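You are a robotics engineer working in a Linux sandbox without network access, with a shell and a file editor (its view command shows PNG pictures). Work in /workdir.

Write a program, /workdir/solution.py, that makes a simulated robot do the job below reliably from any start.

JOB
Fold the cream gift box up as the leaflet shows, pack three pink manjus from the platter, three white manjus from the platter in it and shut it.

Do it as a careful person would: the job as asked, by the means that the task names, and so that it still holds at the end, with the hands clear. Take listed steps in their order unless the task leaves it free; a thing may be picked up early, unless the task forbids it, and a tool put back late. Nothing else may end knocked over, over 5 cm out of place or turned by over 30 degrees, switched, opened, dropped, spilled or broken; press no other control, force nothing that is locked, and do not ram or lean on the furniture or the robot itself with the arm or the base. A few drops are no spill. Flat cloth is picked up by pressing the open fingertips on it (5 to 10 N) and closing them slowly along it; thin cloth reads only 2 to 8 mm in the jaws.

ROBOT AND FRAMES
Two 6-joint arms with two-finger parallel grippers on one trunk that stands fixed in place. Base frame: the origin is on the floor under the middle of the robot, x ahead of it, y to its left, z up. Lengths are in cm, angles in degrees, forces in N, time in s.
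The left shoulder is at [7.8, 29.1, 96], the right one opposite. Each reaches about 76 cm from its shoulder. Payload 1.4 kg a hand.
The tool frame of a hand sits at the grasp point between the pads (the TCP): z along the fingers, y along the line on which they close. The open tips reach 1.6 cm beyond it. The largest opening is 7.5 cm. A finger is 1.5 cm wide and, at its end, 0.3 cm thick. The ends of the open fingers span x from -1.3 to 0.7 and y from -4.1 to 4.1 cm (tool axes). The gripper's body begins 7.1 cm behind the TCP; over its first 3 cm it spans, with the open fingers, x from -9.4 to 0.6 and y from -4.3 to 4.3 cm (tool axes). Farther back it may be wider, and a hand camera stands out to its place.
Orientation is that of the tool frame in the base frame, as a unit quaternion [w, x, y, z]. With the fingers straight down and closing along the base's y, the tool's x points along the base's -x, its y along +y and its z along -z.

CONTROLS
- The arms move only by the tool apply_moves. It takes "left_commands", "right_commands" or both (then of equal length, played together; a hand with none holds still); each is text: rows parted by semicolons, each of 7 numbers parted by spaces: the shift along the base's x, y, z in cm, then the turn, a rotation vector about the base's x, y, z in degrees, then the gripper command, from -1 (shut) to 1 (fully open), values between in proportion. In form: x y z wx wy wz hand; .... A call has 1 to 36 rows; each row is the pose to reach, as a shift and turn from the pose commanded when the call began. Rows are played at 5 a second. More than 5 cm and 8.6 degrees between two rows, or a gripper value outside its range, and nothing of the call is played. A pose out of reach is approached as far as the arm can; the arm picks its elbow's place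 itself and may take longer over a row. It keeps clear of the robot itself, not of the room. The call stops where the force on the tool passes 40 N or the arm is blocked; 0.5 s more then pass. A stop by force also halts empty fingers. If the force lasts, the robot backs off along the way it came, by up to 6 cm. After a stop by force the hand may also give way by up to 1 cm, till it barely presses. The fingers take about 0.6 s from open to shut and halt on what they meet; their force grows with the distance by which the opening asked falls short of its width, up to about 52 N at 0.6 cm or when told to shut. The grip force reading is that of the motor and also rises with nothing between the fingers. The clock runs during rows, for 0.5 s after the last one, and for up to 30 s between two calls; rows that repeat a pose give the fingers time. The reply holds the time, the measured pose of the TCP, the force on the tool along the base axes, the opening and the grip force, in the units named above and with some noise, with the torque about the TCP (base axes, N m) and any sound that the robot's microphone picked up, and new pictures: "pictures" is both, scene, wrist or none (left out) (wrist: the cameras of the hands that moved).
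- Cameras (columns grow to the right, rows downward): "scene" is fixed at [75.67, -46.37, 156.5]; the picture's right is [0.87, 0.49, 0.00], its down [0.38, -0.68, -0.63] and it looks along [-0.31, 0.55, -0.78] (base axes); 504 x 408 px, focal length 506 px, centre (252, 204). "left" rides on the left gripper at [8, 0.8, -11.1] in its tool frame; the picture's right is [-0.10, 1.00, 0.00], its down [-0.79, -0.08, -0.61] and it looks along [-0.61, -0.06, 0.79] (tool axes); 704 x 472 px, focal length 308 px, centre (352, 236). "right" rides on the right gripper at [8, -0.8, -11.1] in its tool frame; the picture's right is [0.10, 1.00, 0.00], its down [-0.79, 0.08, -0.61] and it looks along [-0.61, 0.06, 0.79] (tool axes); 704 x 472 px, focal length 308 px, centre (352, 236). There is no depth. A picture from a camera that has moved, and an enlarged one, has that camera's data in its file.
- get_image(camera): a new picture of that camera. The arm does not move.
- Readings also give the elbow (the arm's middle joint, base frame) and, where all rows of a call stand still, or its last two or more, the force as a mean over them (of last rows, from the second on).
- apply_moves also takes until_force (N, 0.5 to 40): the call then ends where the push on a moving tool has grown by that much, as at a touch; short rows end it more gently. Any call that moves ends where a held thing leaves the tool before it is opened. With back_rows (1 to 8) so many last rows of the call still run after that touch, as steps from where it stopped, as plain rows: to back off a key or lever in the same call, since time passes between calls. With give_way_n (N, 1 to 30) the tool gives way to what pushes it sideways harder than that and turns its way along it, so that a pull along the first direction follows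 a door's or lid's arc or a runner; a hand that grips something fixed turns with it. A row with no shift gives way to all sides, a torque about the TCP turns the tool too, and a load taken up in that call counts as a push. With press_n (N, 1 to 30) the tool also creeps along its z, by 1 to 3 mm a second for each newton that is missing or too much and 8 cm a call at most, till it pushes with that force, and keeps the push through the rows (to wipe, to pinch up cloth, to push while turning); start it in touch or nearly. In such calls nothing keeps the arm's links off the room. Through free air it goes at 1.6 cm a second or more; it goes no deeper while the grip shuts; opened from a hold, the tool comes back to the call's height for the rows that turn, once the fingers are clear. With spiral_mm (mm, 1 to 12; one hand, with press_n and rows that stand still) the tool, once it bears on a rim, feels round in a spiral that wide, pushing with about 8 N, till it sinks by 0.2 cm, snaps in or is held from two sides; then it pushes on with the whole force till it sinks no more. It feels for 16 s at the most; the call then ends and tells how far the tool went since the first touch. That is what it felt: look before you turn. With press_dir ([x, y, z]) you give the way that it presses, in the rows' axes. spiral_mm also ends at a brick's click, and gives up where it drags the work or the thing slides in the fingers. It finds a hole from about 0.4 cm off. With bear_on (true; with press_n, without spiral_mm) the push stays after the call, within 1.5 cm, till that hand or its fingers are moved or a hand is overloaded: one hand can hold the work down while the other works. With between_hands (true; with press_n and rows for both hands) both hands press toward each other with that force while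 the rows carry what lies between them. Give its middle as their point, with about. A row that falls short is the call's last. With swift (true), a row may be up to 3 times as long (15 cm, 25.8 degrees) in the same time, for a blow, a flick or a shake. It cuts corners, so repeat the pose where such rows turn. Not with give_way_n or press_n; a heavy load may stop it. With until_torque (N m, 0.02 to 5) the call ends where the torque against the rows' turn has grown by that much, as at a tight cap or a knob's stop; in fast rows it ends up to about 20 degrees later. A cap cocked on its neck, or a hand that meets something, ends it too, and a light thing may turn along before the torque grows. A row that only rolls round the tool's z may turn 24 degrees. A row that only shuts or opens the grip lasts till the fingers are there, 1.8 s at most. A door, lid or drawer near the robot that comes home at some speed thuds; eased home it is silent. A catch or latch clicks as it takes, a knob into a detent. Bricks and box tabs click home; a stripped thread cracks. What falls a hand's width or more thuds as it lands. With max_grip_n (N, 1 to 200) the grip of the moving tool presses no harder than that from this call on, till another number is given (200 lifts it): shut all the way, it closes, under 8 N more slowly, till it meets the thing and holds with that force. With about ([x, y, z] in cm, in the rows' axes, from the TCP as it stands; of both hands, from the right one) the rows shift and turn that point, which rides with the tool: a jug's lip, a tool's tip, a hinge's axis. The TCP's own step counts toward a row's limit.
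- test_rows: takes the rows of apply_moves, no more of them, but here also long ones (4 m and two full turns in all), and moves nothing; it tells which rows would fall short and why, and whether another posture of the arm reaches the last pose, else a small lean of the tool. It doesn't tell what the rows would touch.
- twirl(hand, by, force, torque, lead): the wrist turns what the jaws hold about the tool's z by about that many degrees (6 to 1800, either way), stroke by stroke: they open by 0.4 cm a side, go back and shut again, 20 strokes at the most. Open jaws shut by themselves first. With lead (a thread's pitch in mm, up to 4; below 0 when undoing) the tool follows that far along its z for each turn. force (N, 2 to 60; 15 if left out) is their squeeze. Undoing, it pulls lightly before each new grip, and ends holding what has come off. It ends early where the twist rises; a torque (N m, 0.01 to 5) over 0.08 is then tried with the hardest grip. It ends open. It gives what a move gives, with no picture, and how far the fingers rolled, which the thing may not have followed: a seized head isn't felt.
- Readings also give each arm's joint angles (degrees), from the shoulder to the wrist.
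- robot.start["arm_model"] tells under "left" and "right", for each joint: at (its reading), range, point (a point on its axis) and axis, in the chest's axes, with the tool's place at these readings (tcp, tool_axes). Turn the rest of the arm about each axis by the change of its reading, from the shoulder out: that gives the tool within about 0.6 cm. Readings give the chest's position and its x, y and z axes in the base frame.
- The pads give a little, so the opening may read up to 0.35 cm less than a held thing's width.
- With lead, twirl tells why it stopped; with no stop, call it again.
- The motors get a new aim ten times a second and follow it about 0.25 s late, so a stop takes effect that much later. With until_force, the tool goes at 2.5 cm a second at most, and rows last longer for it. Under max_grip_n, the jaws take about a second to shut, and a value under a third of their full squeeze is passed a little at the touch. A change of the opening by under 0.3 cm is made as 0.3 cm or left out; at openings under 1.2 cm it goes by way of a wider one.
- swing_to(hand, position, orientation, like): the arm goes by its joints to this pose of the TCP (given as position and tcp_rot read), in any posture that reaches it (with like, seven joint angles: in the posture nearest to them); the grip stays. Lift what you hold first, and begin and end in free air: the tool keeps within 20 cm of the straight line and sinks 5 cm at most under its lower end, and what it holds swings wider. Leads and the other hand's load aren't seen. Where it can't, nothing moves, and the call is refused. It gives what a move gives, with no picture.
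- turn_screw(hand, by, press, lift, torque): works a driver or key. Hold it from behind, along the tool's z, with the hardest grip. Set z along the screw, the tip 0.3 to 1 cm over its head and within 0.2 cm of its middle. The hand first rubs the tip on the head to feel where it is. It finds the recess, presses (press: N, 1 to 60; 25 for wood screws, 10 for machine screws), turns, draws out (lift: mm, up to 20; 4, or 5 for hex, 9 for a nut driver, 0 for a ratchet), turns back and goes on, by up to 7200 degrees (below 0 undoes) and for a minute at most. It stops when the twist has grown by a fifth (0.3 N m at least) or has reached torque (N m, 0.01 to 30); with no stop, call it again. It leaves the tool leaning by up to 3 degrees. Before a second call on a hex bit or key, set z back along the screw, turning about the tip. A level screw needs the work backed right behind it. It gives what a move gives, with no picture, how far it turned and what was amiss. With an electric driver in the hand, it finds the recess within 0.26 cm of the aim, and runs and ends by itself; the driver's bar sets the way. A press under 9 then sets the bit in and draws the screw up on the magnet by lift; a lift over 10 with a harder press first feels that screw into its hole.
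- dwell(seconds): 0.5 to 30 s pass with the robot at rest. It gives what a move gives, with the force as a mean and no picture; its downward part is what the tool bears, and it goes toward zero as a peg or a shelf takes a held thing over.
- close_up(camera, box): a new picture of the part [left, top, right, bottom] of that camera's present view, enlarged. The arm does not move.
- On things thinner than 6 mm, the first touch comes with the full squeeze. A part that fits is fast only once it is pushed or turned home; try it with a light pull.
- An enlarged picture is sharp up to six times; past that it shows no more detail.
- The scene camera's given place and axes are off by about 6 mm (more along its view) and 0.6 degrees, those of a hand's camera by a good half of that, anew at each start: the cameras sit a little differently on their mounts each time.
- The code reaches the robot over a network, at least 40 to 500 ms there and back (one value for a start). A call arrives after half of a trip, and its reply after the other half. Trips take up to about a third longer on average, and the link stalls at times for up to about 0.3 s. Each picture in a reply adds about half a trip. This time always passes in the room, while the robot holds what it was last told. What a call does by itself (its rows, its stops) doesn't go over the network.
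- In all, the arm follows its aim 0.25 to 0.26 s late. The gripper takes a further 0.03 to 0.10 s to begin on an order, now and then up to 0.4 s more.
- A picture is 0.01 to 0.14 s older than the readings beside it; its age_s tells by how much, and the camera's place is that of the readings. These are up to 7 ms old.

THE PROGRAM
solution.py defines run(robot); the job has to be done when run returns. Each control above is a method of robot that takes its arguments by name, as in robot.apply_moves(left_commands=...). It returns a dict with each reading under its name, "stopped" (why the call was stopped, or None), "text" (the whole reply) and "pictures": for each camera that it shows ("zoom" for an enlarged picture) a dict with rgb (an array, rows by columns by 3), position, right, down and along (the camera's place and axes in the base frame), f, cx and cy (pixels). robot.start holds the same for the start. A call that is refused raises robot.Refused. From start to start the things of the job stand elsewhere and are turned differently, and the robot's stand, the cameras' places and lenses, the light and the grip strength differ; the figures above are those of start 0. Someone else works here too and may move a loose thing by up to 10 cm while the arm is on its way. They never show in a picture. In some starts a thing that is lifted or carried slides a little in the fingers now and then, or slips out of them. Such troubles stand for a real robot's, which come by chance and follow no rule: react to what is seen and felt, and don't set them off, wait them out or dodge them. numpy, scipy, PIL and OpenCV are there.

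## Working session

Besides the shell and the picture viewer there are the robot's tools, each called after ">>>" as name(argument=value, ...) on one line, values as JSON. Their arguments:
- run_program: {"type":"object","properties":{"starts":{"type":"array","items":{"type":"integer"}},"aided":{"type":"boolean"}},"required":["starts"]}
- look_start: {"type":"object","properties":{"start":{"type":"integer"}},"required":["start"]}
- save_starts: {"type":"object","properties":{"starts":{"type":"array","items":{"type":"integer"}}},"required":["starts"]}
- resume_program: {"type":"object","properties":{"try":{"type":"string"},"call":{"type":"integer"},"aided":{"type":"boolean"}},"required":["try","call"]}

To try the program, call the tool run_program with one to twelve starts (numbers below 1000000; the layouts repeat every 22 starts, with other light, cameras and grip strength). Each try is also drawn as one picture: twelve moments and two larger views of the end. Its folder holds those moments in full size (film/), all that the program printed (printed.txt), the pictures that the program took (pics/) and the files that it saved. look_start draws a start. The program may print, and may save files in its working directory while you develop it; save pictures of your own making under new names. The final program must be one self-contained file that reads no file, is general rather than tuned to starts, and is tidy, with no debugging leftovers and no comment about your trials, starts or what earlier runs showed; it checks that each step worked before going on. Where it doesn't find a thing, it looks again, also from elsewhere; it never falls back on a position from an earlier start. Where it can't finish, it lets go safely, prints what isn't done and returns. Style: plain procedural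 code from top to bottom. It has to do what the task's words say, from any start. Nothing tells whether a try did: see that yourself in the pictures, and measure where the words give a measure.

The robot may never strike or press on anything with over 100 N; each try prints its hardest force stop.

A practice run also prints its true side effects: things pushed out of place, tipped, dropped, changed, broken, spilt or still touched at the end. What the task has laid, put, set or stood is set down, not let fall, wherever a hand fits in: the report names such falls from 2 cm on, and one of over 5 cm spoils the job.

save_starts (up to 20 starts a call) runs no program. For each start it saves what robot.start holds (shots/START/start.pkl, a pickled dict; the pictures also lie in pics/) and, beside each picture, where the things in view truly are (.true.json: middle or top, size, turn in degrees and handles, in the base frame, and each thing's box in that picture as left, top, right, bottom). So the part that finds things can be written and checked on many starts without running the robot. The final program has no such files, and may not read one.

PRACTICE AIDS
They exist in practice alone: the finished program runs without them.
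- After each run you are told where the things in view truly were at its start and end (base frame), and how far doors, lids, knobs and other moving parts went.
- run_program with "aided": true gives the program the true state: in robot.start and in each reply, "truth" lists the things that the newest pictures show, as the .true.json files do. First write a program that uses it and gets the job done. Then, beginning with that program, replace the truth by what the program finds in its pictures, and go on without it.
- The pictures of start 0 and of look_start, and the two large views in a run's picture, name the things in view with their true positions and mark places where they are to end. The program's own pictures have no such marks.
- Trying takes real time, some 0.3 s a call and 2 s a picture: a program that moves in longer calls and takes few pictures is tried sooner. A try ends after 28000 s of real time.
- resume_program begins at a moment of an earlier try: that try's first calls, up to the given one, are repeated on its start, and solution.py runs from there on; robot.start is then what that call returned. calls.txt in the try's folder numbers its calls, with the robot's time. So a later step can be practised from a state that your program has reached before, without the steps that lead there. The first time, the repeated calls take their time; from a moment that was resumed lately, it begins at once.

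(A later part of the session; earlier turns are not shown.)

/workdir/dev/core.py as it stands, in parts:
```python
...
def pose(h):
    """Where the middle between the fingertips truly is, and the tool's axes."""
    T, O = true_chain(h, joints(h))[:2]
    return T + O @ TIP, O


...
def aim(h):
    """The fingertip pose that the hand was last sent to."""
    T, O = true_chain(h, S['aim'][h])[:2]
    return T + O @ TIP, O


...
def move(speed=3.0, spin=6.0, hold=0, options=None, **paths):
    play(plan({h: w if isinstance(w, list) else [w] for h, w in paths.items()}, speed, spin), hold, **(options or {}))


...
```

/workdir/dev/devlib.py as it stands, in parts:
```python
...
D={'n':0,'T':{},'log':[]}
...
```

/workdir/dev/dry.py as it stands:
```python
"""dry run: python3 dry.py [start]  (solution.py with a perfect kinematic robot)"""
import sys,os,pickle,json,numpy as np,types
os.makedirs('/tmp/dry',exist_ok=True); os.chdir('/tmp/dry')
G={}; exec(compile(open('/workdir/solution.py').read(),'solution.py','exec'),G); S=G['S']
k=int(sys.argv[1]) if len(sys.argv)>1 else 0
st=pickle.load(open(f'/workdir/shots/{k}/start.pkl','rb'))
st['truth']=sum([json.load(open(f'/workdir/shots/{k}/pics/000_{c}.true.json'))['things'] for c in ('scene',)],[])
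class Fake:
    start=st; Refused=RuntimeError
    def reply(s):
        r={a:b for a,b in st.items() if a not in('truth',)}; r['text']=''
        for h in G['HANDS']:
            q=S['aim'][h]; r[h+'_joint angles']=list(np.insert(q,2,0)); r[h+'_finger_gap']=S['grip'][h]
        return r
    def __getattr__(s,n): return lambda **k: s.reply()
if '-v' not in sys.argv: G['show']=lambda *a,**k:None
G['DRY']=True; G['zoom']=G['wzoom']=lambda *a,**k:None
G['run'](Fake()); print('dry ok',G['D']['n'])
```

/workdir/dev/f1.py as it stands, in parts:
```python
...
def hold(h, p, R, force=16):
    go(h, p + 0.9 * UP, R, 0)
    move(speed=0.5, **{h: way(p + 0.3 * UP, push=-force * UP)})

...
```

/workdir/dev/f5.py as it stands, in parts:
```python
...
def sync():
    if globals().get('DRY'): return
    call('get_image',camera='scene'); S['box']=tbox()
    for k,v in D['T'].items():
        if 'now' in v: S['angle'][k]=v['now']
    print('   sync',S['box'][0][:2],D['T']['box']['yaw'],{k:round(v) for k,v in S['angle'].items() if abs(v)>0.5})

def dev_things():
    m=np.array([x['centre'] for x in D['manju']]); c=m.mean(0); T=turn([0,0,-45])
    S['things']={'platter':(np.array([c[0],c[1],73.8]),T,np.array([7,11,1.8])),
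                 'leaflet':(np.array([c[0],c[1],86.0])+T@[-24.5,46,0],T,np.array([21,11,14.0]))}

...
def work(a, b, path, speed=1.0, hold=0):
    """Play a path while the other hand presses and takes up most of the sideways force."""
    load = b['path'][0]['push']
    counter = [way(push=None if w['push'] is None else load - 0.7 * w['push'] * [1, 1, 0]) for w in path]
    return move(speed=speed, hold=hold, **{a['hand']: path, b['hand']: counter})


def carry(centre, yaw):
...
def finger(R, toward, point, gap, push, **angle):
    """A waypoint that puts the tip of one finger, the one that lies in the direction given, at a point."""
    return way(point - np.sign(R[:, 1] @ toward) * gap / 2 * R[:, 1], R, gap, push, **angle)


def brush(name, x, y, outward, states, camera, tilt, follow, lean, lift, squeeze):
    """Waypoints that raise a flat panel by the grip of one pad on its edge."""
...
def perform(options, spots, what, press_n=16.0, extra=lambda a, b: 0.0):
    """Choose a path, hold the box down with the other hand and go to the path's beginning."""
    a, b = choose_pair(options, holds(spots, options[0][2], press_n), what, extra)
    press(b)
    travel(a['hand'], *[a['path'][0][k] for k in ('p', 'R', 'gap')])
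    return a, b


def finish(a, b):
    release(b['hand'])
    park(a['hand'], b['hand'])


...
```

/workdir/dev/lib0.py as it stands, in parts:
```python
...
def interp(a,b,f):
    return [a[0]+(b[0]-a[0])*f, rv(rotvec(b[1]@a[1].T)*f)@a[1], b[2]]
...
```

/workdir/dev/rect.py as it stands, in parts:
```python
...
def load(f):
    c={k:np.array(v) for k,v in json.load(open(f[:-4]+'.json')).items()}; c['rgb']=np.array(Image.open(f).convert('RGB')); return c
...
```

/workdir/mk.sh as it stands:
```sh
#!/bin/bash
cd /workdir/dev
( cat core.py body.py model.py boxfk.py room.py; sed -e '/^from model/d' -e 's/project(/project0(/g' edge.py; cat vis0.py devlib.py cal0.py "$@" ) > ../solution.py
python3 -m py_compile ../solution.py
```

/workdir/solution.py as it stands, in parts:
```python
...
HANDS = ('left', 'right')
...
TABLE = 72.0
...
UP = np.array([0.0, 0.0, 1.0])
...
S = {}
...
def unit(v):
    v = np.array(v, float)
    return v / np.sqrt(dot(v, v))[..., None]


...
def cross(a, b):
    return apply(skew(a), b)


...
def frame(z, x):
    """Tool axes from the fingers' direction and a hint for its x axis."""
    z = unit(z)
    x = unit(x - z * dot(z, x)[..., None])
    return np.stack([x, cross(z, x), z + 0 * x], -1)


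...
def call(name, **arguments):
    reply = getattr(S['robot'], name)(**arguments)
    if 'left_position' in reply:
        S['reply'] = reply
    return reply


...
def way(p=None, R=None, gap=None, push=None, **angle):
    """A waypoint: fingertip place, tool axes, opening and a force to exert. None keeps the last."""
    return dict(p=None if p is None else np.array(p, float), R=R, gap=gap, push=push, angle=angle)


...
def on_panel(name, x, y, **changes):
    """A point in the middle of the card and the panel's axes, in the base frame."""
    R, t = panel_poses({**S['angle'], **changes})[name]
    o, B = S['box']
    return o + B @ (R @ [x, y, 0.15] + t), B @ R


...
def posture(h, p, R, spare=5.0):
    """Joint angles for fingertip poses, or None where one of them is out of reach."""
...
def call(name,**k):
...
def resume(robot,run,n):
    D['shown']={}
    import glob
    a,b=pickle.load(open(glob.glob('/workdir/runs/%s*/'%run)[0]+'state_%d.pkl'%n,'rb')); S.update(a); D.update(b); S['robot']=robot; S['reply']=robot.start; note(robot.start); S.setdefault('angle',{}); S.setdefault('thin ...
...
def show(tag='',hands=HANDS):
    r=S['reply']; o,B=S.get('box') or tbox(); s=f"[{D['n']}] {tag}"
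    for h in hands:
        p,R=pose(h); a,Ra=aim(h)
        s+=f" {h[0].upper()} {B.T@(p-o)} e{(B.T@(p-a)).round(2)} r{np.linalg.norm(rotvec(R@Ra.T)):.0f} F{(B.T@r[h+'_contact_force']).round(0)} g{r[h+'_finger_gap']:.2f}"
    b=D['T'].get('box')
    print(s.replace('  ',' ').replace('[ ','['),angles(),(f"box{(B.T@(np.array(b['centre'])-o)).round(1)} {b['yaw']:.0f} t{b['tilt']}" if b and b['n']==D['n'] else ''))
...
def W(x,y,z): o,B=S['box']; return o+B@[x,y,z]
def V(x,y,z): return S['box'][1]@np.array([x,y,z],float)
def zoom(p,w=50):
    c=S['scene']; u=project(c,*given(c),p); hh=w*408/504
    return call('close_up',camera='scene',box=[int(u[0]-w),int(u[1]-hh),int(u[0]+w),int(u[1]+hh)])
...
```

>>> resume_program(try="045_start0", call=242, aided=true)

```text
start 0: the program ran to its end; ended at 902 s after 32 calls; force stops 0; side effects: none; picture: runs/046_start0/film.png
truly, at the start (base frame, cm): cream gift box middle [40.8, 15.8, 72.1], turned -46.0 degrees; pink manju middle [63.1, 0.9, 74.2], turned -45.0 degrees; cream gift box inside top [40.9, 16.0, 72.3], turned -46.0 degrees; pink manju middle [57.6, -4.6, 74.2], turned -45.0 degrees; pink manju middle [52.1, -10.1, 74.2], turned -45.0 degrees; white manju middle [57.8, -15.8, 74.2], turned -45.0 degrees; white manju middle [63.3, -10.2, 74.2], turned -45.0 degrees; white manju middle [68.8, -4.7, 74.2], turned -45.0 degrees; cream gift box left front ear middle [24.6, 17.9, 72.1], turned to -0.0 degrees (shut 90.0, open 0.0); cream gift box front wall middle [33.4, 8.8, 72.1], turned to -0.0 degrees (shut 90.0, open 0.0); cream gift box wall top middle [31.3, 6.8, 72.1], turned to -0.0 degrees (shut 90.0, open 0.0); cream gift box left side middle [32.0, 25.0, 72.1], turned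 to 0.0 degrees (shut 90.0, open 0.0); cream gift box inner wall middle [29.3, 4.8, 72.1], turned to -0.0 degrees (shut 90.0, open 0.0); cream gift box right front ear middle [42.2, -0.4, 72.1], turned to -0.0 degrees (shut 90.0, open 0.0); cream gift box left back ear middle [39.3, 32.1, 72.1], turned to 0.0 degrees (shut 90.0, open 0.0); cream gift box back wall middle [48.2, 22.9, 72.1], turned to -0.0 degrees (shut 90.0, open 0.0)
truly, at the end (base frame, cm): cream gift box middle [26.2, 13.7, 72.2], turned -44.0 degrees; pink manju middle [63.1, 0.9, 74.2], turned -45.0 degrees; cream gift box inside top [26.3, 13.8, 72.3], turned -44.0 degrees; pink manju middle [57.6, -4.6, 74.2], turned -45.0 degrees; pink manju middle [52.1, -10.1, 74.2], turned -45.0 degrees; white manju middle [57.8, -15.8, 74.2], turned -45.0 degrees; white manju middle [63.3, -10.2, 74.2], turned -45.0 degrees; white manju middle [68.8, -4.7, 74.2], turned -45.0 degrees; cream gift box left lid wing middle [33.7, 34.6, 74.0], turned to 102.8 degrees (shut 90.0, open 0.0); cream gift box lid flap middle [44.7, 32.7, 74.2], turned to 103.0 degrees (shut 90.0, open 0.0); cream gift box left back ear middle [25.8, 23.8, 74.8], turned to 97.0 degrees (shut 90.0, open 0.0); cream gift box lid middle [40.1, 28.0, 72.2], turned to 0.0 degrees (shut 90.0, open 0.0); cream gift box left side middle [18.9, 20.8, 74.7], turned to 88.7 degrees (shut 90.0, open 0.0); cream gift box back wall middle [33.3, 21.0, 72.2], turned to -0.0 degrees (shut 90.0, open 0.0); cream gift box right front ear middle [26.3, 3.4, 74.7], turned to 89.6 degrees (shut 90.0, open 0.0); cream gift box right back ear middle [36.3, 13.5, 74.7], turned to 97.7 degrees (shut 90.0, open 0.0)
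truly, parts that move: cream gift box left front ear turns from 90 (shut) to 0 (open) degrees: -0 at the start, -0 to -0 on the way, -0 at the end; cream gift box front wall turns from 90 (shut) to 0 (open) degrees: -0 at the start, -0 to 89.6 on the way, 89.6 at the end; cream gift box wall top turns from 90 (shut) to 0 (open) degrees: -0 at the start, -0 to 78.7 on the way, 78.7 at the end; cream gift box left side turns from 90 (shut) to 0 (open) degrees: 0 at the start, 0 to 88.8 on the way, 88.7 at the end; cream gift box inner wall turns from 90 (shut) to 0 (open) degrees: -0 at the start, -0 to -0 on the way, -0 at the end; cream gift box right front ear turns from 90 (shut) to 0 (open) degrees: -0 at the start, -0 to 89.6 on the way, 89.6 at the end; cream gift box left back ear turns from 90 (shut) to 0 (open) degrees: 0 at the start, 0 to 97.1 on the way, 97 at the end; cream gift box back wall turns from 90 (shut) to 0 (open) degrees: -0 at the start, -0.5 to -0 on the way, -0 at the end
   sync [26.8 13.3] -45.0 {'ls': 89, 'lfe': 90, 'rfe': 90, 'lbe': 97, 'llw': 103, 'iw': 100, 'rs': 90, 'fw': 90, 'wt': 79, 'rbe': 98}
 > fold the rlw l c0.0 rlw7.2 p[12. 19. 3.] z[-0.1 -0. -1. ] x[-0. -1. 0.] r c1.1 llw-0.1 p[-7. 17. 0.] z[-0.1 0.7 -0.7] x[ 0.4 -0.6 -0.7] apart -0.0
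[247] in L [9.97 18.85 0.06] e[-0.74 -0.15 -0.16] r2 F[10. 0. 1.] g6.60  box[0.  0.  0.2] -45 t0
[248] up L [3.96 17.72 0.21] e[-6.16 -1.28 -1.46] r12 F[4. 3. 6.] g6.47  box[-0.7 -0.1  0.2] -44 t0
[250] off L [11.14 18.55 1.49] e[-0.47 -0.45 -0.18] r2 F[-2. -1. 0.] g6.51  box[-0.7 -0.1  0.2] -44 t0
[251] half L [4.78 18.21 3.41] e[-2.82 -0.79 0.03] r6 F[4. 2. -1.] g6.51  box[-0.7 -0.1  0.2] -44 t0
[252] over L [0.98 17.72 0.62] e[-2.66 -1.28 -0.67] r6 F[1. -1. 7.] g6.49  box[-0.7 -0.1  0.2] -44 t0
[254] back L [9.06 18.77 6.59] e[0.09 -0.23 0.07] r1 F[3. 1. -2.] g6.51  box[-0.7 -0.1  0.2] -44 t0
   sync [26.2 13.7] -44.0 {'ls': 89, 'lfe': 90, 'rfe': 90, 'lbe': 97, 'llw': 103, 'iw': 100, 'rs': 90, 'fw': 90, 'wt': 79, 'rbe': 98}
 > fold the lf l c0.0 leaflet2.4 p[-3. 29. 3.] z[ 0. -0.1 -1. ] x[-1. -0. 0.] r c0.9 rs0.6 p[-2. 14. 0.] z[-0.2 0.7 -0.7] x[ 0.8 -0.3 -0.5] apart 0.4
[262] in L [-2.26 27.53 0.05] e[0.24 -0.58 -0.18] r2 F[1. 13. 1.] g6.62  box[0.  0.  0.2] -44 t0
[263] up L [-2.26 27.25 1.31] e[0.24 -0.26 -0.4 ] r2 F[1. 13. 1.] g6.62 l=3 lf=22 box[0.  0.  0.2] -44 t0
[265] off L [-2.32 28.6  1.46] e[0.18 -0.4 -0.25] r1 F[1. -1. -1.] g6.51 l=0 lf=8 box[0.  0.  0.2] -44 t0
[266] half L [-2.35 27.04 4.03] e[0.15 2.18 0.59] r4 F[0. 10. 0.] g6.58 l=9 lf=21 box[0.  0.  0.2] -44 t0
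[267] over L [-2.34 20.36 0.64] e[0.16 -0.55 -0.52] r2 F[1. 2. 9.] g6.51 l=0 lf=172 box[0.  0.  0.2] -44 t0
[269] back L [-2.42 26.07 6.59] e[0.08 -0.21 -0.01] r1 F[2. 1. -2.] g6.51 lf=103 box[0.  0.  0.2] -44 t0
   sync [26.2 13.7] -44.0 {'ls': 89, 'lfe': 90, 'rfe': 90, 'lbe': 97, 'llw': 103, 'lf': 103, 'iw': 100, 'rs': 90, 'fw': 90, 'wt': 79, 'rbe': 98}
```

```bash
cd /workdir
cat > dev/f7.py <<'E'

def scoop(name, x, y, outward, states, forces, squeeze, camera, tilt, deep=1.2):
    """Waypoints that push a raised panel over: with a pad behind its edge, past the upright with the tip on its face."""
    out, path = V(*outward, 0), []
    along = cross(UP, out)
    for state, force in zip(states, forces):
        edge, P = on_panel(name, x, y, **state)
        r, t = P @ [*outward, 0], P[:, 2]
        slope = np.degrees(np.arctan2(r @ UP, r @ out))
        lean = np.interp(slope, [35, 90], [0.2, 0.07])
        point = edge - 0.15 * t - np.interp(slope, [30, 70], [0.65, deep]) * (unit(UP + lean * out) if slope < 90 else r)
        point[2] = max(point[2], TABLE)
        push = force * t - np.interp(slope, [25, 70], [squeeze, 0]) * r
        R = frame(-UP - lean * out + tilt * along, camera * along)
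        path.append(finger(R, out, point, np.interp(slope, [25, 75], [6.5, deep + 2.3]), push, **state))
    first = path[0]
    low = -1.5 * UP * (first['p'][2] < TABLE + 0.8)
    before = dict(first, p=first['p'] + 1.2 * out, push=low)
    return [dict(before, p=before['p'] + (deep + 2) * UP, push=np.zeros(3)), before, dict(first, push=first['push'] * [1, 1, 0] + low)] + path


# edge points, outward direction, places to hold, what else may be touched, angle to reach and force there
FOLDS = {'llw': ([(-13.95, y) for y in (19, 21, 23)], (-1, 0), list(product((2, 4.5, 7), (15.5, 17.5, 19.5))), (), 160, 8),
         'rlw': ([(13.95, y) for y in (19, 21, 23)], (1, 0), list(product((-2, -4.5, -7), (15.5, 17.5, 19.5))), (), 160, 8),
         'lf': ([(x, 31.35) for x in (-6, -3, 0, 3, 6)], (0, 1), list(product((-6, -3, 0, 3, 6), (17.5, 19))), (), 165, 10)}


def fold(name):
    points, outward, spots, touch, last, force = FOLDS[name]
    now = S['angle'].get(name, 0)
    first = max(now, 8)
    angles = np.linspace(first, last, int(last - first) // 9)
    forces = np.interp(angles, [first, first + 25, last - 35, last], [2, 4, 5, force])
    options = []
    for h, point, camera, tilt in product(HANDS, points, (-1, 1), (0, -0.1, 0.1, -0.2, 0.2)):
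        path = scoop(name, *point, outward, [{name: a} for a in angles], forces, 7.0, camera, tilt)
        if now < 6:
            path = brush(name, *point, outward, [{name: a} for a in (4, 8, 12, 16)], camera, tilt, 0.5, 0, 3.0, 11.0)[:-1] + path[1:]
        options.append((abs(tilt) * 10, h, path, ('table', name) + touch))
    a, b = perform(options, [(x, y, 0) for x, y in spots], 'fold the ' + name, 16.0, in_line)
    h, path = a['hand'], a['path']
    if now < 6:
        work(a, b, path[1:4], 0.6); show('in', [h])
        work(a, b, path[4:8], 1.5, 2); show('up', [h])
        work(a, b, path[8:9]); show('off', [h])
        path = path[8:]
    work(a, b, path[1:3]); show('in2', [h])
    work(a, b, path[3:7]); show('35', [h])
    work(a, b, path[7:12]); show('half', [h])
    work(a, b, path[12:], hold=1); show('over', [h])
    call('dwell', seconds=8)
    back = [dict(w, push=np.zeros(3)) for w in path[-2:len(path) * 4 // 9:-1]]
    work(a, b, back + [way(back[-1]['p'] + 3.5 * UP)]); show('back', [h])
    S['angle'][name] = 0.6 * last
    finish(a, b)
E
cat > dev/e18.py <<'E'
def run(robot):
    resume(robot,'043',221); dev_things(); sync()
    carry((26.5,13),-45); sync()
    for n in ('rlw','lf','llw'): fold(n); sync()
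    zoom(W(0, 12, 3), 110)
E
./mk.sh f5.py f6.py f7.py e18.py; cd dev; time OMP_NUM_THREADS=1 python3 dry.py;  sed -i "s/('rlw','lf','llw')/('lf','rlw','llw')/" ../solution.py;  OMP_NUM_THREADS=1 python3 dry.py
```

```text
 > carry l c0.0 base2.9 p[10. 3. 7.] z[ 0. 0. -1.] x[0. 1. 0.] 
 > fold the rlw l c0.0 rlw7.3 p[12. 21. 3.] z[-0.1 -0. -1. ] x[-0. -1. 0.] r c1.1 robot1.0 p[-4. 20. 0.] z[-0.  0.7 -0.7] x[ 0.4 -0.6 -0.7] apart 0.5
 > fold the lf l c0.0 rlw3.1 p[-0. 29. 3.] z[-0. -0.1 -1. ] x[-1. -0. 0.] r c1.1 lbe-0.2 p[ 3. 17. 0.] z[-0.1 0.7 -0.7] x[ 1.  0.2 -0. ] apart -0.2
 > fold the llw l c0.0 lf2.5 p[-12. 19.  3.] z[ 0.1 0. -1. ] x[-0. -1. 0.] r c0.7 rlw2.7 p[ 2. 18. 0.] z[-0.1 0.6 -0.8] x[-0.6 -0.7 -0.4] apart 1.9
dry ok 271
 > carry l c0.0 base2.9 p[10. 3. 7.] z[ 0. 0. -1.] x[0. 1. 0.] 
 > fold the lf l c0.0 leaflet3.9 p[ 6. 29. 3.] z[-0. -0.1 -1. ] x[-1. -0. 0.] r c1.1 lbe1.1 p[ 0. 18. 0.] z[ 0.1 0.6 -0.8] x[ 0.9 -0.4 -0.2] apart 1.7
 > fold the rlw l c0.0 lf0.9 p[12. 21. 3.] z[-0.1 -0. -1. ] x[-0. -1. 0.] r c1.1 robot1.0 p[-4. 20. 0.] z[-0.  0.7 -0.7] x[ 0.4 -0.6 -0.7] apart 0.5
 > fold the llw l c0.0 lf2.5 p[-12. 19.  3.] z[ 0.1 0. -1. ] x[-0. -1. 0.] r c0.7 rlw2.7 p[ 2. 18. 0.] z[-0.1 0.6 -0.8] x[-0.6 -0.7 -0.4] apart 1.9
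dry ok 271
real	0m8.247s
user	0m7.611s
sys	0m0.243s
```

```bash
cd /workdir; python3 - <<'E'
s=open('dev/f7.py').read()
s=s.replace("squeeze, camera, tilt, deep=1.2):","squeeze, camera, tilt, deep=1.2, gap=3.5):").replace("[6.5, deep + 2.3]","[6.5, gap]").replace("np.interp(slope, [30, 70], [0.65, deep])","np.interp(slope, [30, 70], [max(0.65, deep - 0.55), deep])")
s+='''

LID_WAY = np.array([(0, 0), (5, 3), (20, 12), (38, 22), (58, 32), (74, 44), (86, 54), (90, 66), (90, 76), (90, 84), (90, 90)])


def lid_states(first, last, step=8):
    totals = np.linspace(first, last, 2 + int(abs(last - first)) // step)
    return [dict(zip(('bw', 'l'), (np.interp(t, LID_WAY.sum(1), a) for a in LID_WAY.T))) for t in totals]


def raise_lid():
    now = S['angle'].get('bw', 0) + S['angle'].get('l', 0)
    options = []
    for h, x, camera, tilt in product(HANDS, (-4, 0, 4), (-1, 1), (0, -0.15, 0.15, -0.3, 0.3)):
        states = lid_states(max(now, 6), 130)
        path = scoop('l', x, 27.1, (0, 1), states, [1.5] * len(states), 3.0, camera, tilt, 2.0, 6.5)
        if now < 6:
            path = brush('l', x, 27.2, (0, 1), lid_states(1, 16, 4), camera, tilt, 0.3, 0, 2.0, 8.0)[:-1] + path[1:]
        options.append((abs(tilt) * 4 + abs(x) / 10, h, path, ('table', 'l', 'lf')))
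    a, b = perform(options, [(x, y, 0) for x in (-6, -3, 0, 3, 6) for y in (-5, -3)], 'raise the lid', 14.0, in_line)
    h, path = a['hand'], a['path']
    if now < 6:
        work(a, b, path[1:4], 0.6); show('in', [h])
        work(a, b, path[4:9], 1.5, 2); show('up', [h])
        work(a, b, path[9:10]); show('off', [h])
        path = path[9:]
    work(a, b, path[1:3]); show('in2', [h])
    work(a, b, path[3:8]); show('35', [h])
    work(a, b, path[8:14]); show('half', [h])
    work(a, b, path[14:], hold=1); show('over', [h])
    call('dwell', seconds=8)
    back = [dict(w, push=np.zeros(3)) for w in path[-2:len(path) * 4 // 9:-1]]
    work(a, b, back + [way(back[-1]['p'] + 4.5 * UP)]); show('back', [h])
    S['angle'].update(bw=45, l=20)
    finish(a, b)
'''
open('dev/f7.py','w').write(s)
E
cat > dev/e18.py <<'E'
def run(robot):
    resume(robot,'043',221); dev_things(); sync()
    carry((26.5,13),-45); sync()
    for n in ('lf','rlw','llw'): fold(n); sync()
    if min(S['angle'][n] for n in ('lf','rlw','llw'))>85: raise_lid(); sync()
    zoom(W(0, 8, 6), 110)
E
./mk.sh f5.py f6.py f7.py e18.py; cd dev; time OMP_NUM_THREADS=1 python3 dry.py
```

```text
 > carry l c0.0 base2.9 p[10. 3. 7.] z[ 0. 0. -1.] x[0. 1. 0.] 
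 > fold the lf l c0.0 leaflet3.9 p[ 6. 29. 3.] z[-0. -0.1 -1. ] x[-1. -0. 0.] r c1.1 lbe1.1 p[ 0. 18. 0.] z[ 0.1 0.6 -0.8] x[ 0.9 -0.4 -0.2] apart 1.7
 > fold the rlw l c0.0 lf0.9 p[12. 21. 3.] z[-0.1 -0. -1. ] x[-0. -1. 0.] r c1.1 robot1.0 p[-4. 20. 0.] z[-0.  0.7 -0.7] x[ 0.4 -0.6 -0.7] apart 0.5
 > fold the llw l c0.0 lf2.5 p[-12. 19.  3.] z[ 0.1 0. -1. ] x[-0. -1. 0.] r c0.7 rlw2.7 p[ 2. 18. 0.] z[-0.1 0.6 -0.8] x[-0.6 -0.7 -0.4] apart 1.9Traceback (most recent call last):
  File "/workdir/dev/dry.py", line 18, in <module>
    G['run'](Fake()); print('dry ok',G['D']['n'])
    ~~~~~~~~^^^^^^^^
  File "solution.py", line 1145, in run
    if min(S['angle'][n] for n in ('lf','rlw','llw'))>85: raise_lid(); sync()
                                                          ~~~~~~~~~^^
  File "solution.py", line 1125, in raise_lid
    a, b = perform(options, [(x, y, 0) for x in (-6, -3, 0, 3, 6) for y in (-5, -3)], 'raise the lid', 14.0, in_line)
           ~~~~~~~^^^^^^^^^^^^^^^^^^^^^^^^^^^^^^^^^^^^^^^^^^^^^^^^^^^^^^^^^^^^^^^^^^^^^^^^^^^^^^^^^^^^^^^^^^^^^^^^^^^
  File "solution.py", line 853, in perform
    a, b = choose_pair(options, holds(spots, options[0][2], press_n), what, extra)
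           ~~~~~~~~~~~^^^^^^^^^^^^^^^^^^^^^^^^^^^^^^^^^^^^^^^^^^^^^^^^^^^^^^^^^^^^
  File "solution.py", line 469, in choose_pair
    raise Trouble('no room to ' + what)
Trouble: no room to raise the lid

real	0m11.375s
user	0m10.814s
sys	0m0.292s
```

```bash
cd /workdir; sed -i 's/lid_states(max(now, 6), 130)/lid_states(max(now, 6), 105)/' dev/f7.py; ./mk.sh f5.py f6.py f7.py e18.py; cd dev; time OMP_NUM_THREADS=1 python3 dry.py 2>&1 | tail -3
```

```text
 > fold the llw l c0.0 lf2.5 p[-12. 19.  3.] z[ 0.1 0. -1. ] x[-0. -1. 0.] r c0.7 rlw2.7 p[ 2. 18. 0.] z[-0.1 0.6 -0.8] x[-0.6 -0.7 -0.4] apart 1.9
 > raise the lid l c0.6 lf3.0 p[-0. 25. 3.] z[ 0.1 -0.1 -1. ] x[-1. -0. -0.1] r c1.3 rs-0.3 p[-0. -3. 0.] z[-0.6 0.4 -0.7] x[ 0. -0.9 -0.5] apart 1.1
dry ok 286
real	0m11.649s
user	0m11.090s
sys	0m0.264s
```

>>> resume_program(try="043_start0", call=221, aided=true)

```text
start 0: the program ran to its end; ended at 900 s after 56 calls; force stops 0; side effects: none; picture: runs/047_start0/film.png
truly, at the start (base frame, cm): cream gift box middle [40.8, 15.8, 72.1], turned -46.0 degrees; pink manju middle [63.1, 0.9, 74.2], turned -45.0 degrees; cream gift box inside top [40.9, 16.0, 72.3], turned -46.0 degrees; pink manju middle [57.6, -4.6, 74.2], turned -45.0 degrees; pink manju middle [52.1, -10.1, 74.2], turned -45.0 degrees; white manju middle [57.8, -15.8, 74.2], turned -45.0 degrees; white manju middle [63.3, -10.2, 74.2], turned -45.0 degrees; white manju middle [68.8, -4.7, 74.2], turned -45.0 degrees; cream gift box left front ear middle [24.6, 17.9, 72.1], turned to -0.0 degrees (shut 90.0, open 0.0); cream gift box front wall middle [33.4, 8.8, 72.1], turned to -0.0 degrees (shut 90.0, open 0.0); cream gift box wall top middle [31.3, 6.8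, 72.1], turned to -0.0 degrees (shut 90.0, open 0.0); cream gift box left side middle [32.0, 25.0, 72.1], turned to 0.0 degrees (shut 90.0, open 0.0); cream gift box inner wall middle [29.3, 4.8, 72.1], turned to -0.0 degrees (shut 90.0, open 0.0); cream gift box right front ear middle [42.2, -0.4, 72.1], turned to -0.0 degrees (shut 90.0, open 0.0); cream gift box left back ear middle [39.3, 32.1, 72.1], turned to 0.0 degrees (shut 90.0, open 0.0); cream gift box back wall middle [48.2, 22.9, 72.1], turned to -0.0 degrees (shut 90.0, open 0.0)
truly, at the end (base frame, cm): cream gift box middle [26.7, 13.5, 72.2], turned -45.0 degrees; pink manju middle [63.1, 0.9, 74.2], turned -45.0 degrees; cream gift box inside top [26.8, 13.6, 72.3], turned -45.0 degrees; pink manju middle [57.6, -4.6, 74.2], turned -45.0 degrees; pink manju middle [52.1, -10.1, 74.2], turned -45.0 degrees; white manju middle [57.8, -15.8, 74.2], turned -45.0 degrees; white manju middle [63.3, -10.2, 74.2], turned -45.0 degrees; white manju middle [68.8, -4.7, 74.2], turned -45.0 degrees; cream gift box left lid wing middle [32.6, 36.1, 72.2], turned to 2.9 degrees (shut 90.0, open 0.0); cream gift box left back ear middle [26.3, 23.6, 74.8], turned to 97.0 degrees (shut 90.0, open 0.0); cream gift box lid flap middle [47.2, 34.2, 72.2], turned to 0.0 degrees (shut 90.0, open 0.0); cream gift box lid middle [40.7, 27.7, 72.1], turned to 0.0 degrees (shut 90.0, open 0.0); cream gift box left side middle [19.4, 20.7, 74.7], turned to 88.7 degrees (shut 90.0, open 0.0); cream gift box back wall middle [33.9, 20.8, 72.2], turned to -0.0 degrees (shut 90.0, open 0.0); cream gift box right front ear middle [26.6, 3.2, 74.7], turned to 89.6 degrees (shut 90.0, open 0.0); cream gift box right back ear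 middle [36.8, 13.3, 74.7], turned to 97.7 degrees (shut 90.0, open 0.0)
truly, parts that move: cream gift box left front ear turns from 90 (shut) to 0 (open) degrees: -0 at the start, -0 to -0 on the way, -0 at the end; cream gift box front wall turns from 90 (shut) to 0 (open) degrees: -0 at the start, -0 to 89.6 on the way, 89.6 at the end; cream gift box wall top turns from 90 (shut) to 0 (open) degrees: -0 at the start, -0 to 78.7 on the way, 78.7 at the end; cream gift box left side turns from 90 (shut) to 0 (open) degrees: 0 at the start, 0 to 88.8 on the way, 88.7 at the end; cream gift box inner wall turns from 90 (shut) to 0 (open) degrees: -0 at the start, -0 to 100.3 on the way, 100.3 at the end; cream gift box right front ear turns from 90 (shut) to 0 (open) degrees: -0 at the start, -0 to 89.6 on the way, 89.6 at the end; cream gift box left back ear turns from 90 (shut) to 0 (open) degrees: 0 at the start, 0 to 97.1 on the way, 97 at the end; cream gift box back wall turns from 90 (shut) to 0 (open) degrees: -0 at the start, -0.5 to -0 on the way, -0 at the end
 t0
[238] over L [4.93 19.4  0.29] e[-1.07 -3.05 -0.87] r7 F[1. -0. 9.] g3.48  box[0.  0.  0.2] -45 t0
[240] back L [6.08 26.8  6.6 ] e[0.08 0.01 0.06] r1 F[-2. -1. -0.] g3.98  box[0.  0.  0.2] -45 t0
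   sync [26.9 13.2] -45.0 {'ls': 89, 'lfe': 90, 'rfe': 90, 'lbe': 97, 'iw': 100, 'rs': 90, 'fw': 90, 'wt': 79, 'rbe': 98}
 > fold the rlw l c0.0 rlw7.3 p[12. 19. 3.] z[-0.1 -0. -1. ] x[-0. -1. 0.] r c1.1 base1.6 p[-5. 17. 0.] z[-0.  0.7 -0.7] x[ 0.4 -0.6 -0.7] apart 0.5
[248] in L [10.08 18.92 0.08] e[-0.63 -0.08 -0.15] r2 F[13. 0. 1.] g6.60  box[0.  0.  0.2] -45 t0
[249] up L [10.01 18.88 0.56] e[-0.58 -0.12 -0.38] r2 F[13. 1. -2.] g6.60 rlw=13 box[0.  0.  0.2] -45 t0
[250] off L [11.92 18.86 0.76] e[-0.17 -0.14 -0.18] r1 F[-3. -2. 0.] g6.49 rlw=1 box[0.  0.  0.2] -45 t0
[251] in2 L [10.29 19.06 0.59] e[-0.33 0.06 -0.05] r2 F[10. 2. 0.] g6.56  box[0.  0.  0.2] -45 t0
[252] 35 L [5.29 17.89 2.4 ] e[-4.9 -1.11 -0.02] r11 F[-2. -1. -1.] g5.68  box[-0.4 -0.1  0.2] -45 t0
[253] half L [4.3 17.72 3.14] e[-3.84 -1.28 -0.14] r8 F[2. 1. -0.] g3.48  box[-0.4 -0.1  0.2] -45 t0
[254] over L [1.87 17.83 0.47] e[-3.36 -1.16 -0.97] r7 F[0. 1. 6.] g3.45  box[-0.4 -0.1  0.2] -45 t0
[256] back L [9.53 18.85 6.54] e[0.18 -0.15 -0.02] r1 F[1. 1. -1.] g3.87  box[-0.4 -0.1  0.2] -45 t0
   sync [26.6 13.4] -45.0 {'ls': 89, 'lfe': 90, 'rfe': 90, 'lbe': 97, 'iw': 100, 'rs': 90, 'fw': 90, 'wt': 79, 'rbe': 98}
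 > fold the llw l c0.0 robot3.6 p[-12. 19.  3.] z[ 0.1 -0. -1. ] x[-0. -1. 0.] r c0.9 lbe2.1 p[ 2. 20. 0.] z[-0.2 0.7 -0.7] x[-0.6 -0.6 -0.5] apart 2.3
[264] in L [-10.38 18.91  0.2 ] e[0.33 -0.09 -0.02] r1 F[-14. -2.  1.] g6.58  box[0.  0.  0.2] -45 t0
[265] up L [-10.32 18.88  0.69] e[0.27 -0.12 -0.24] r1 F[-14. -2. -1.] g6.58 llw=13 box[0.  0.  0.2] -45 t0
[266] off L [-12.04 19.02  1. ] e[0.04 0.02 0.07] r1 F[-0. -0. 0.] g6.47 llw=0 box[0.  0.  0.2] -45 t0
[267] in2 L [-10.57 19.23  0.6 ] e[0.04 0.23 -0.04] r2 F[-11. -1.  8.] g6.53  box[0.  0.  0.2] -45 t0
[268] 35 L [-8.01 19.57 3.07] e[2.18 0.57 0.66] r5 F[0. -1. -1.] g5.74 llw=3 box[0.  0.  0.2] -45 t0
[269] half L [-5.21 20.08 3.85] e[2.92 1.07 0.59] r7 F[-0. -0. 1.] g3.45  box[0.  0.  0.2] -45 t0
[270] over L [-4.11 19.12 0.67] e[1.13 0.12 -0.74] r2 F[-1. -0. 1.] g3.45  box[0.  0.  0.2] -45 t0
[272] back L [-9.33 18.89 6.67] e[0.02 -0.12 0.13] r1 F[1. 0. -1.] g3.85  box[0.  0.  0.2] -45 t0
   sync [26.7 13.5] -45.0 {'ls': 89, 'lfe': 90, 'rfe': 90, 'lbe': 97, 'llw': 3, 'iw': 100, 'rs': 90, 'fw': 90, 'wt': 79, 'rbe': 98}
```

```bash
cd /workdir
python3 -c "
import pickle
for n in range(222,231): print(n,pickle.load(open('runs/047_start0/state_%d.pkl'%n,'rb'))[1]['name'])"
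cat > dev/e19.py <<'E'
def run(robot):
    resume(robot,'047',228); dev_things(); sync()
    name='rlw'; mk=lambda follow,sq,lift=3.0,angles=(4,8,12,16,20): brush(name,13.95,19,(1,0),[{name:a} for a in angles],CAM,0,follow,0,lift,sq)
    global CAM
    CAM=[c for c in (-1,1) if c*cross(UP,V(1,0,0))@V(0,-1,0)>0][0]
    a,b=perform([(0,'left',mk(0.5,11),('table',name))],[(x,y,0) for x,y in FOLDS[name][2]],'test',16.0,in_line)
    for follow,sq in ((0,6),(0.5,6),(1,6),(0,8),(0.5,8),(1,8),(0,11),(0.5,11),(1,11)):
        path=mk(follow,sq); move(left=path[0]); work(a,b,path[1:4],0.6); out=[]
        for w in path[4:-2]:
            work(a,b,[w],1.5); e=S['box'][1].T@(pose('left')[0]-aim('left')[0]); F=S['box'][1].T@S['reply']['left_contact_force']
            out.append(f"{D['T'].get(name,{}).get('now',0):.0f}({e[0]:.1f},{e[2]:.1f};{F[0]:.0f},{F[2]:.0f})")
            if abs(e[0])>1.8: break
        work(a,b,[dict(w,p=w['p']+V(1.5,0,0.5),push=np.zeros(3))]); print(follow,sq,*out,'rest',D['T'].get(name,{}).get('now'),D['T']['box']['centre'])
E
./mk.sh f5.py f6.py f7.py e19.py; cd dev; time OMP_NUM_THREADS=1 python3 dry.py 2>&1 | tail -3
```

```text
222 get_image
223 apply_moves
224 apply_moves
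225 apply_moves
226 apply_moves
227 apply_moves
228 get_image
229 apply_moves
230 apply_moves
0.5 11 0(0.1,-0.0;-0,0) 0(0.1,-0.0;-0,0) 0(0.1,-0.0;-0,0) 0(0.1,-0.0;-0,0) 0(0.1,-0.0;-0,0) rest 0.0 [40.8, 15.8, 72.1]
1 11 0(0.1,-0.0;-0,0) 0(0.1,-0.0;-0,0) 0(0.1,-0.0;-0,0) 0(0.1,-0.0;-0,0) 0(0.1,-0.0;-0,0) rest 0.0 [40.8, 15.8, 72.1]
dry ok 303
real	0m2.189s
user	0m1.457s
sys	0m0.145s
```

>>> resume_program(try="047_start0", call=228, aided=true)

```text
start 0: the program ran to its end; ended at 837 s after 73 calls; force stops 0; side effects: bun box lid is still touched; picture: runs/048_start0/film.png
truly, at the start (base frame, cm): cream gift box middle [40.8, 15.8, 72.1], turned -46.0 degrees; pink manju middle [63.1, 0.9, 74.2], turned -45.0 degrees; cream gift box inside top [40.9, 16.0, 72.3], turned -46.0 degrees; pink manju middle [57.6, -4.6, 74.2], turned -45.0 degrees; pink manju middle [52.1, -10.1, 74.2], turned -45.0 degrees; white manju middle [57.8, -15.8, 74.2], turned -45.0 degrees; white manju middle [63.3, -10.2, 74.2], turned -45.0 degrees; white manju middle [68.8, -4.7, 74.2], turned -45.0 degrees; cream gift box left front ear middle [24.6, 17.9, 72.1], turned to -0.0 degrees (shut 90.0, open 0.0); cream gift box front wall middle [33.4, 8.8, 72.1], turned to -0.0 degrees (shut 90.0, open 0.0); cream gift box wall top middle [31.3, 6.8, 72.1], turned to -0.0 degrees (shut 90.0, open 0.0); cream gift box left side middle [32.0, 25.0, 72.1], turned to 0.0 degrees (shut 90.0, open 0.0); cream gift box inner wall middle [29.3, 4.8, 72.1], turned to -0.0 degrees (shut 90.0, open 0.0); cream gift box right front ear middle [42.2, -0.4, 72.1], turned to -0.0 degrees (shut 90.0, open 0.0); cream gift box left back ear middle [39.3, 32.1, 72.1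], turned to 0.0 degrees (shut 90.0, open 0.0); cream gift box back wall middle [48.2, 22.9, 72.1], turned to -0.0 degrees (shut 90.0, open 0.0)
truly, at the end (base frame, cm): cream gift box middle [26.7, 13.2, 72.2], turned -45.0 degrees; pink manju middle [63.1, 0.9, 74.2], turned -45.0 degrees; cream gift box inside top [26.9, 13.3, 72.3], turned -45.0 degrees; pink manju middle [57.6, -4.6, 74.2], turned -45.0 degrees; pink manju middle [52.1, -10.1, 74.2], turned -45.0 degrees; white manju middle [57.8, -15.8, 74.2], turned -45.0 degrees; white manju middle [63.3, -10.2, 74.2], turned -45.0 degrees; white manju middle [68.8, -4.7, 74.2], turned -45.0 degrees; cream gift box right lid wing middle [49.3, 19.3, 72.4], turned to 6.8 degrees (shut 90.0, open 0.0); cream gift box lid middle [40.8, 27.3, 72.1], turned to 0.1 degrees (shut 90.0, open 0.0); cream gift box left lid wing middle [32.7, 35.8, 72.2], turned to 0.2 degrees (shut 90.0, open 0.0); cream gift box back wall middle [33.9, 20.4, 72.2], turned to -0.1 degrees (shut 90.0, open 0.0); cream gift box left back ear middle [26.4, 23.3, 74.8], turned to 97.1 degrees (shut 90.0, open 0.0); cream gift box right back ear middle [36.8, 12.9, 74.7], turned to 97.8 degrees (shut 90.0, open 0.0); cream gift box lid flap middle [47.3, 33.9, 72.1], turned to 0.0 degrees (shut 90.0, open 0.0); cream gift box left side middle [19.5, 20.4, 74.7], turned to 88.7 degrees (shut 90.0, open 0.0)
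truly, parts that move: cream gift box left front ear turns from 90 (shut) to 0 (open) degrees: -0 at the start, -0 to -0 on the way, -0 at the end; cream gift box front wall turns from 90 (shut) to 0 (open) degrees: -0 at the start, -0 to 89.6 on the way, 89.6 at the end; cream gift box wall top turns from 90 (shut) to 0 (open) degrees: -0 at the start, -0 to 78.7 on the way, 78.7 at the end; cream gift box left side turns from 90 (shut) to 0 (open) degrees: 0 at the start, 0 to 88.8 on the way, 88.7 at the end; cream gift box inner wall turns from 90 (shut) to 0 (open) degrees: -0 at the start, -0 to -0 on the way, -0 at the end; cream gift box right front ear turns from 90 (shut) to 0 (open) degrees: -0 at the start, -0 to -0 on the way, -0 at the end; cream gift box left back ear turns from 90 (shut) to 0 (open) degrees: 0 at the start, 0 to 97.1 on the way, 97.1 at the end; cream gift box back wall turns from 90 (shut) to 0 (open) degrees: -0 at the start, -0.5 to -0 on the way, -0.1 at the end
   sync [26.8 13.2] -45.0 {'ls': 89, 'lfe': 90, 'rfe': 90, 'lbe': 97, 'iw': 100, 'rs': 90, 'fw': 90, 'wt': 79, 'rbe': 98}
 > test l c0.0 rs7.5 p[12. 19. 3.] z[-0.1 -0. -1. ] x[ 0. -1. 0.] r c1.1 robot0.4 p[-7. 18. 0.] z[-0.1 0.7 -0.7] x[ 0.4 -0.6 -0.7] apart 1.1
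0 6 6(-0.5,0.3;8,-3) 11(-0.6,0.3;5,-2) 11(-0.5,0.0;10,-3) 13(-0.5,-0.2;6,-3) 13(-0.4,-0.4;9,-4) rest -0.0 [26.8, 13.2, 72.2]
0.5 6 6(-0.5,0.2;8,-2) 8(-0.4,0.0;9,-3) 10(-0.4,-0.1;9,-2) 12(-0.4,-0.3;9,-2) 14(-0.4,-0.4;10,-4) rest -0.0 [26.8, 13.2, 72.2]
1 6 6(-0.5,0.2;8,-3) 9(-0.5,0.1;8,-2) 0(-2.5,0.0;1,-1) rest 0.0 [26.8, 13.2, 72.2]
0 8 7(-0.6,0.2;10,-2) 9(-0.6,0.1;9,-3) 10(-0.5,-0.1;10,-2) 12(-0.5,-0.3;10,-2) 13(-0.5,-0.5;12,-2) rest -0.0 [26.8, 13.2, 72.2]
0.5 8 5(-0.6,0.1;9,-2) 8(-0.6,0.1;10,-2) 10(-0.6,-0.1;10,-3) 12(-0.5,-0.3;10,-3) 13(-0.5,-0.5;11,-3) rest 0.1 [26.8, 13.2, 72.2]
1 8 5(-0.5,0.1;8,-2) 9(-0.6,0.0;11,-1) 14(-0.6,0.2;9,0) 0(-2.8,0.1;3,2) rest 0.1 [26.8, 13.2, 72.2]
0 11 6(-0.8,0.1;11,-2) 7(-0.8,-0.1;12,-2) 10(-0.7,-0.1;13,-2) 12(-0.7,-0.4;11,-2) 12(-0.6,-0.7;13,-3) rest 0.5 [26.8, 13.2, 72.2]
0.5 11 6(-0.8,0.0;10,-2) 8(-0.7,-0.1;13,-1) 10(-0.7,-0.3;14,-2) 14(-0.7,-0.3;14,-3) 14(-0.6,-0.5;14,-2) rest 0.1 [26.7, 13.2, 72.2]
1 11 7(-0.7,0.2;13,-2) 9(-0.7,-0.0;13,-1) 15(-0.8,0.1;13,-1) 21(-0.8,0.2;11,0) 7(-1.7,0.2;8,8) rest 6.8 [26.7, 13.2, 72.2]
```

```bash
cd /workdir
python3 - <<'E'
s=open('dev/f7.py').read()
a=s.index('# edge points'); b=s.index('LID_WAY')
s=s[:a]+'''def brush(name, x, y, outward, states, camera, tilt, lift, squeeze):
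    """Waypoints that raise a flat panel by the grip of one pad on its edge."""
    edge, P = on_panel(name, x, y)
    out = P @ [*outward, 0]
    along = cross(UP, out)
    R = frame(-UP - 0.07 * out + tilt * along, camera * along)
    path = [finger(R, out, edge + d * out + (z - 0.15) * UP, 6.5, -down * UP - inward * out)
            for d, z, down, inward in ((1.2, 2.5, 0, 0), (1.1, 0.5, 0, 0), (0.9, 0, 2.5, 0), (0, 0, 2.5, squeeze))]
    for i, state in enumerate(states):
        edge, P = on_panel(name, x, y, **state)
        push = P @ [-squeeze * outward[0], -squeeze * outward[1], lift * min(1, (i + 1) / 3)]
        path.append(finger(R, out, edge - 0.15 * P[:, 2], 6.5, push, **state))
    return path + [way(path[-1]['p'] + 1.5 * out, R, 6.5, np.zeros(3), **state)]


# edge points, outward direction, places to hold, what else may be touched, angle to reach, force that the crease takes
FOLDS = {'llw': ([(-13.95, y) for y in (19, 21, 23)], (-1, 0), list(product((2, 4.5, 7), (15.5, 17.5, 19.5))), (), 160, 4.8),
         'rlw': ([(13.95, y) for y in (19, 21, 23)], (1, 0), list(product((-2, -4.5, -7), (15.5, 17.5, 19.5))), (), 160, 4.8),
         'lf': ([(x, 31.35) for x in (-6, -3, 0, 3, 6)], (0, 1), list(product((-6, -3, 0, 3, 6), (17.5, 19))), (), 165, 6.0)}


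def fold(name):
    points, outward, spots, touch, last, force = FOLDS[name]
    now = S['angle'].get(name, 0)
    first = max(now, 10)
    angles = np.linspace(first, last, int(last - first) // 9)
    forces = force * np.interp(angles, [first, first + 13, 100, last], [0.2, 0.9, 1.1, 1.6])
    options = []
    for h, point, camera, tilt in product(HANDS, points, (-1, 1), (0, -0.1, 0.1, -0.2, 0.2)):
        path = scoop(name, *point, outward, [{name: a} for a in angles], forces, 1.4 * force, camera, tilt)
        if now < 6:
            path = brush(name, *point, outward, [{name: a} for a in range(5, 36, 5)], camera, tilt, force, 2.1 * force) + path[1:]
        options.append((abs(tilt) * 10, h, path, ('table', name) + touch))
    a, b = perform(options, [(x, y, 0) for x, y in spots], 'fold the ' + name, 16.0, in_line)
    h, path = a['hand'], a['path']
    if now < 6:
        work(a, b, path[1:4], 0.6)
        work(a, b, path[4:11], 1.5, 12); show('up', [h])
        work(a, b, path[11:12]); show('off', [h])
        path = path[11:]
    work(a, b, path[1:7]); show('35', [h])
    work(a, b, path[7:12]); show('half', [h])
    work(a, b, path[12:], hold=1); show('over', [h])
    call('dwell', seconds=8)
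    back = [dict(w, push=np.zeros(3)) for w in path[-2:len(path) * 4 // 9:-1]]
    work(a, b, back + [way(back[-1]['p'] + 3.5 * UP)])
    S['angle'][name] = 0.6 * last
    finish(a, b)


'''+s[b:]
s=s.replace("camera, tilt, 0.3, 0, 2.0, 8.0)[:-1] + path[1:]","camera, tilt, 1.5, 5.0) + path[1:]").replace("lid_states(1, 16, 4)","lid_states(3, 30, 9)")
open('dev/f7.py','w').write(s)
E
cat > dev/e18.py <<'E'
def run(robot):
    resume(robot,'047',228); dev_things(); sync()
    for n in ('lf','rlw','llw'): fold(n); sync()
    if min(S['angle'][n] for n in ('lf','rlw','llw'))>85: raise_lid(); sync()
    zoom(W(0, 8, 6), 110)
E
sed -i "s/print('   sync',S\['box'\]\[0\]\[:2\],D\['T'\]\['box'\]\['yaw'\],{k:round(v) for k,v in S\['angle'\].items() if abs(v)>0.5})/print('   sync',S['box'][0][:2],D['T']['box']['yaw'],*[f'{k}{v:.0f}' for k,v in S['angle'].items() if abs(v)>0.5])/" dev/f5.py
./mk.sh f5.py f6.py f7.py e18.py; cd dev; time OMP_NUM_THREADS=1 python3 dry.py 2>&1 | tail -5
```

```text
 > fold the lf l c0.0 leaflet3.1 p[-6. 29. 3.] z[-0. -0.1 -1. ] x[-1. -0. 0.] r c1.1 rbe0.2 p[-3. 17. 0.] z[-0.2 0.7 -0.7] x[-1. -0.3 -0. ] apart -0.0
 > fold the rlw l c0.0 lf0.9 p[12. 21. 3.] z[-0.1 -0. -1. ] x[-0. -1. 0.] r c1.1 robot1.0 p[-4. 20. 0.] z[-0.  0.7 -0.7] x[ 0.4 -0.6 -0.7] apart 0.9
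 > fold the llw l c0.0 lf2.5 p[-12. 19.  3.] z[ 0.1 0. -1. ] x[-0. -1. 0.] r c0.7 rlw2.7 p[ 2. 18. 0.] z[-0.1 0.6 -0.8] x[-0.6 -0.7 -0.4] apart 1.9
 > raise the lid l c0.0 rlw2.9 p[-0. 25. 3.] z[-0. -0.1 -1. ] x[-1. -0. 0.] r c1.0 rs-0.2 p[ 6. -5. 0.] z[-0.5 0.1 -0.8] x[ 0.1 -1. -0.2] apart 1.6
dry ok 285
real	0m10.364s
user	0m9.916s
sys	0m0.340s
```

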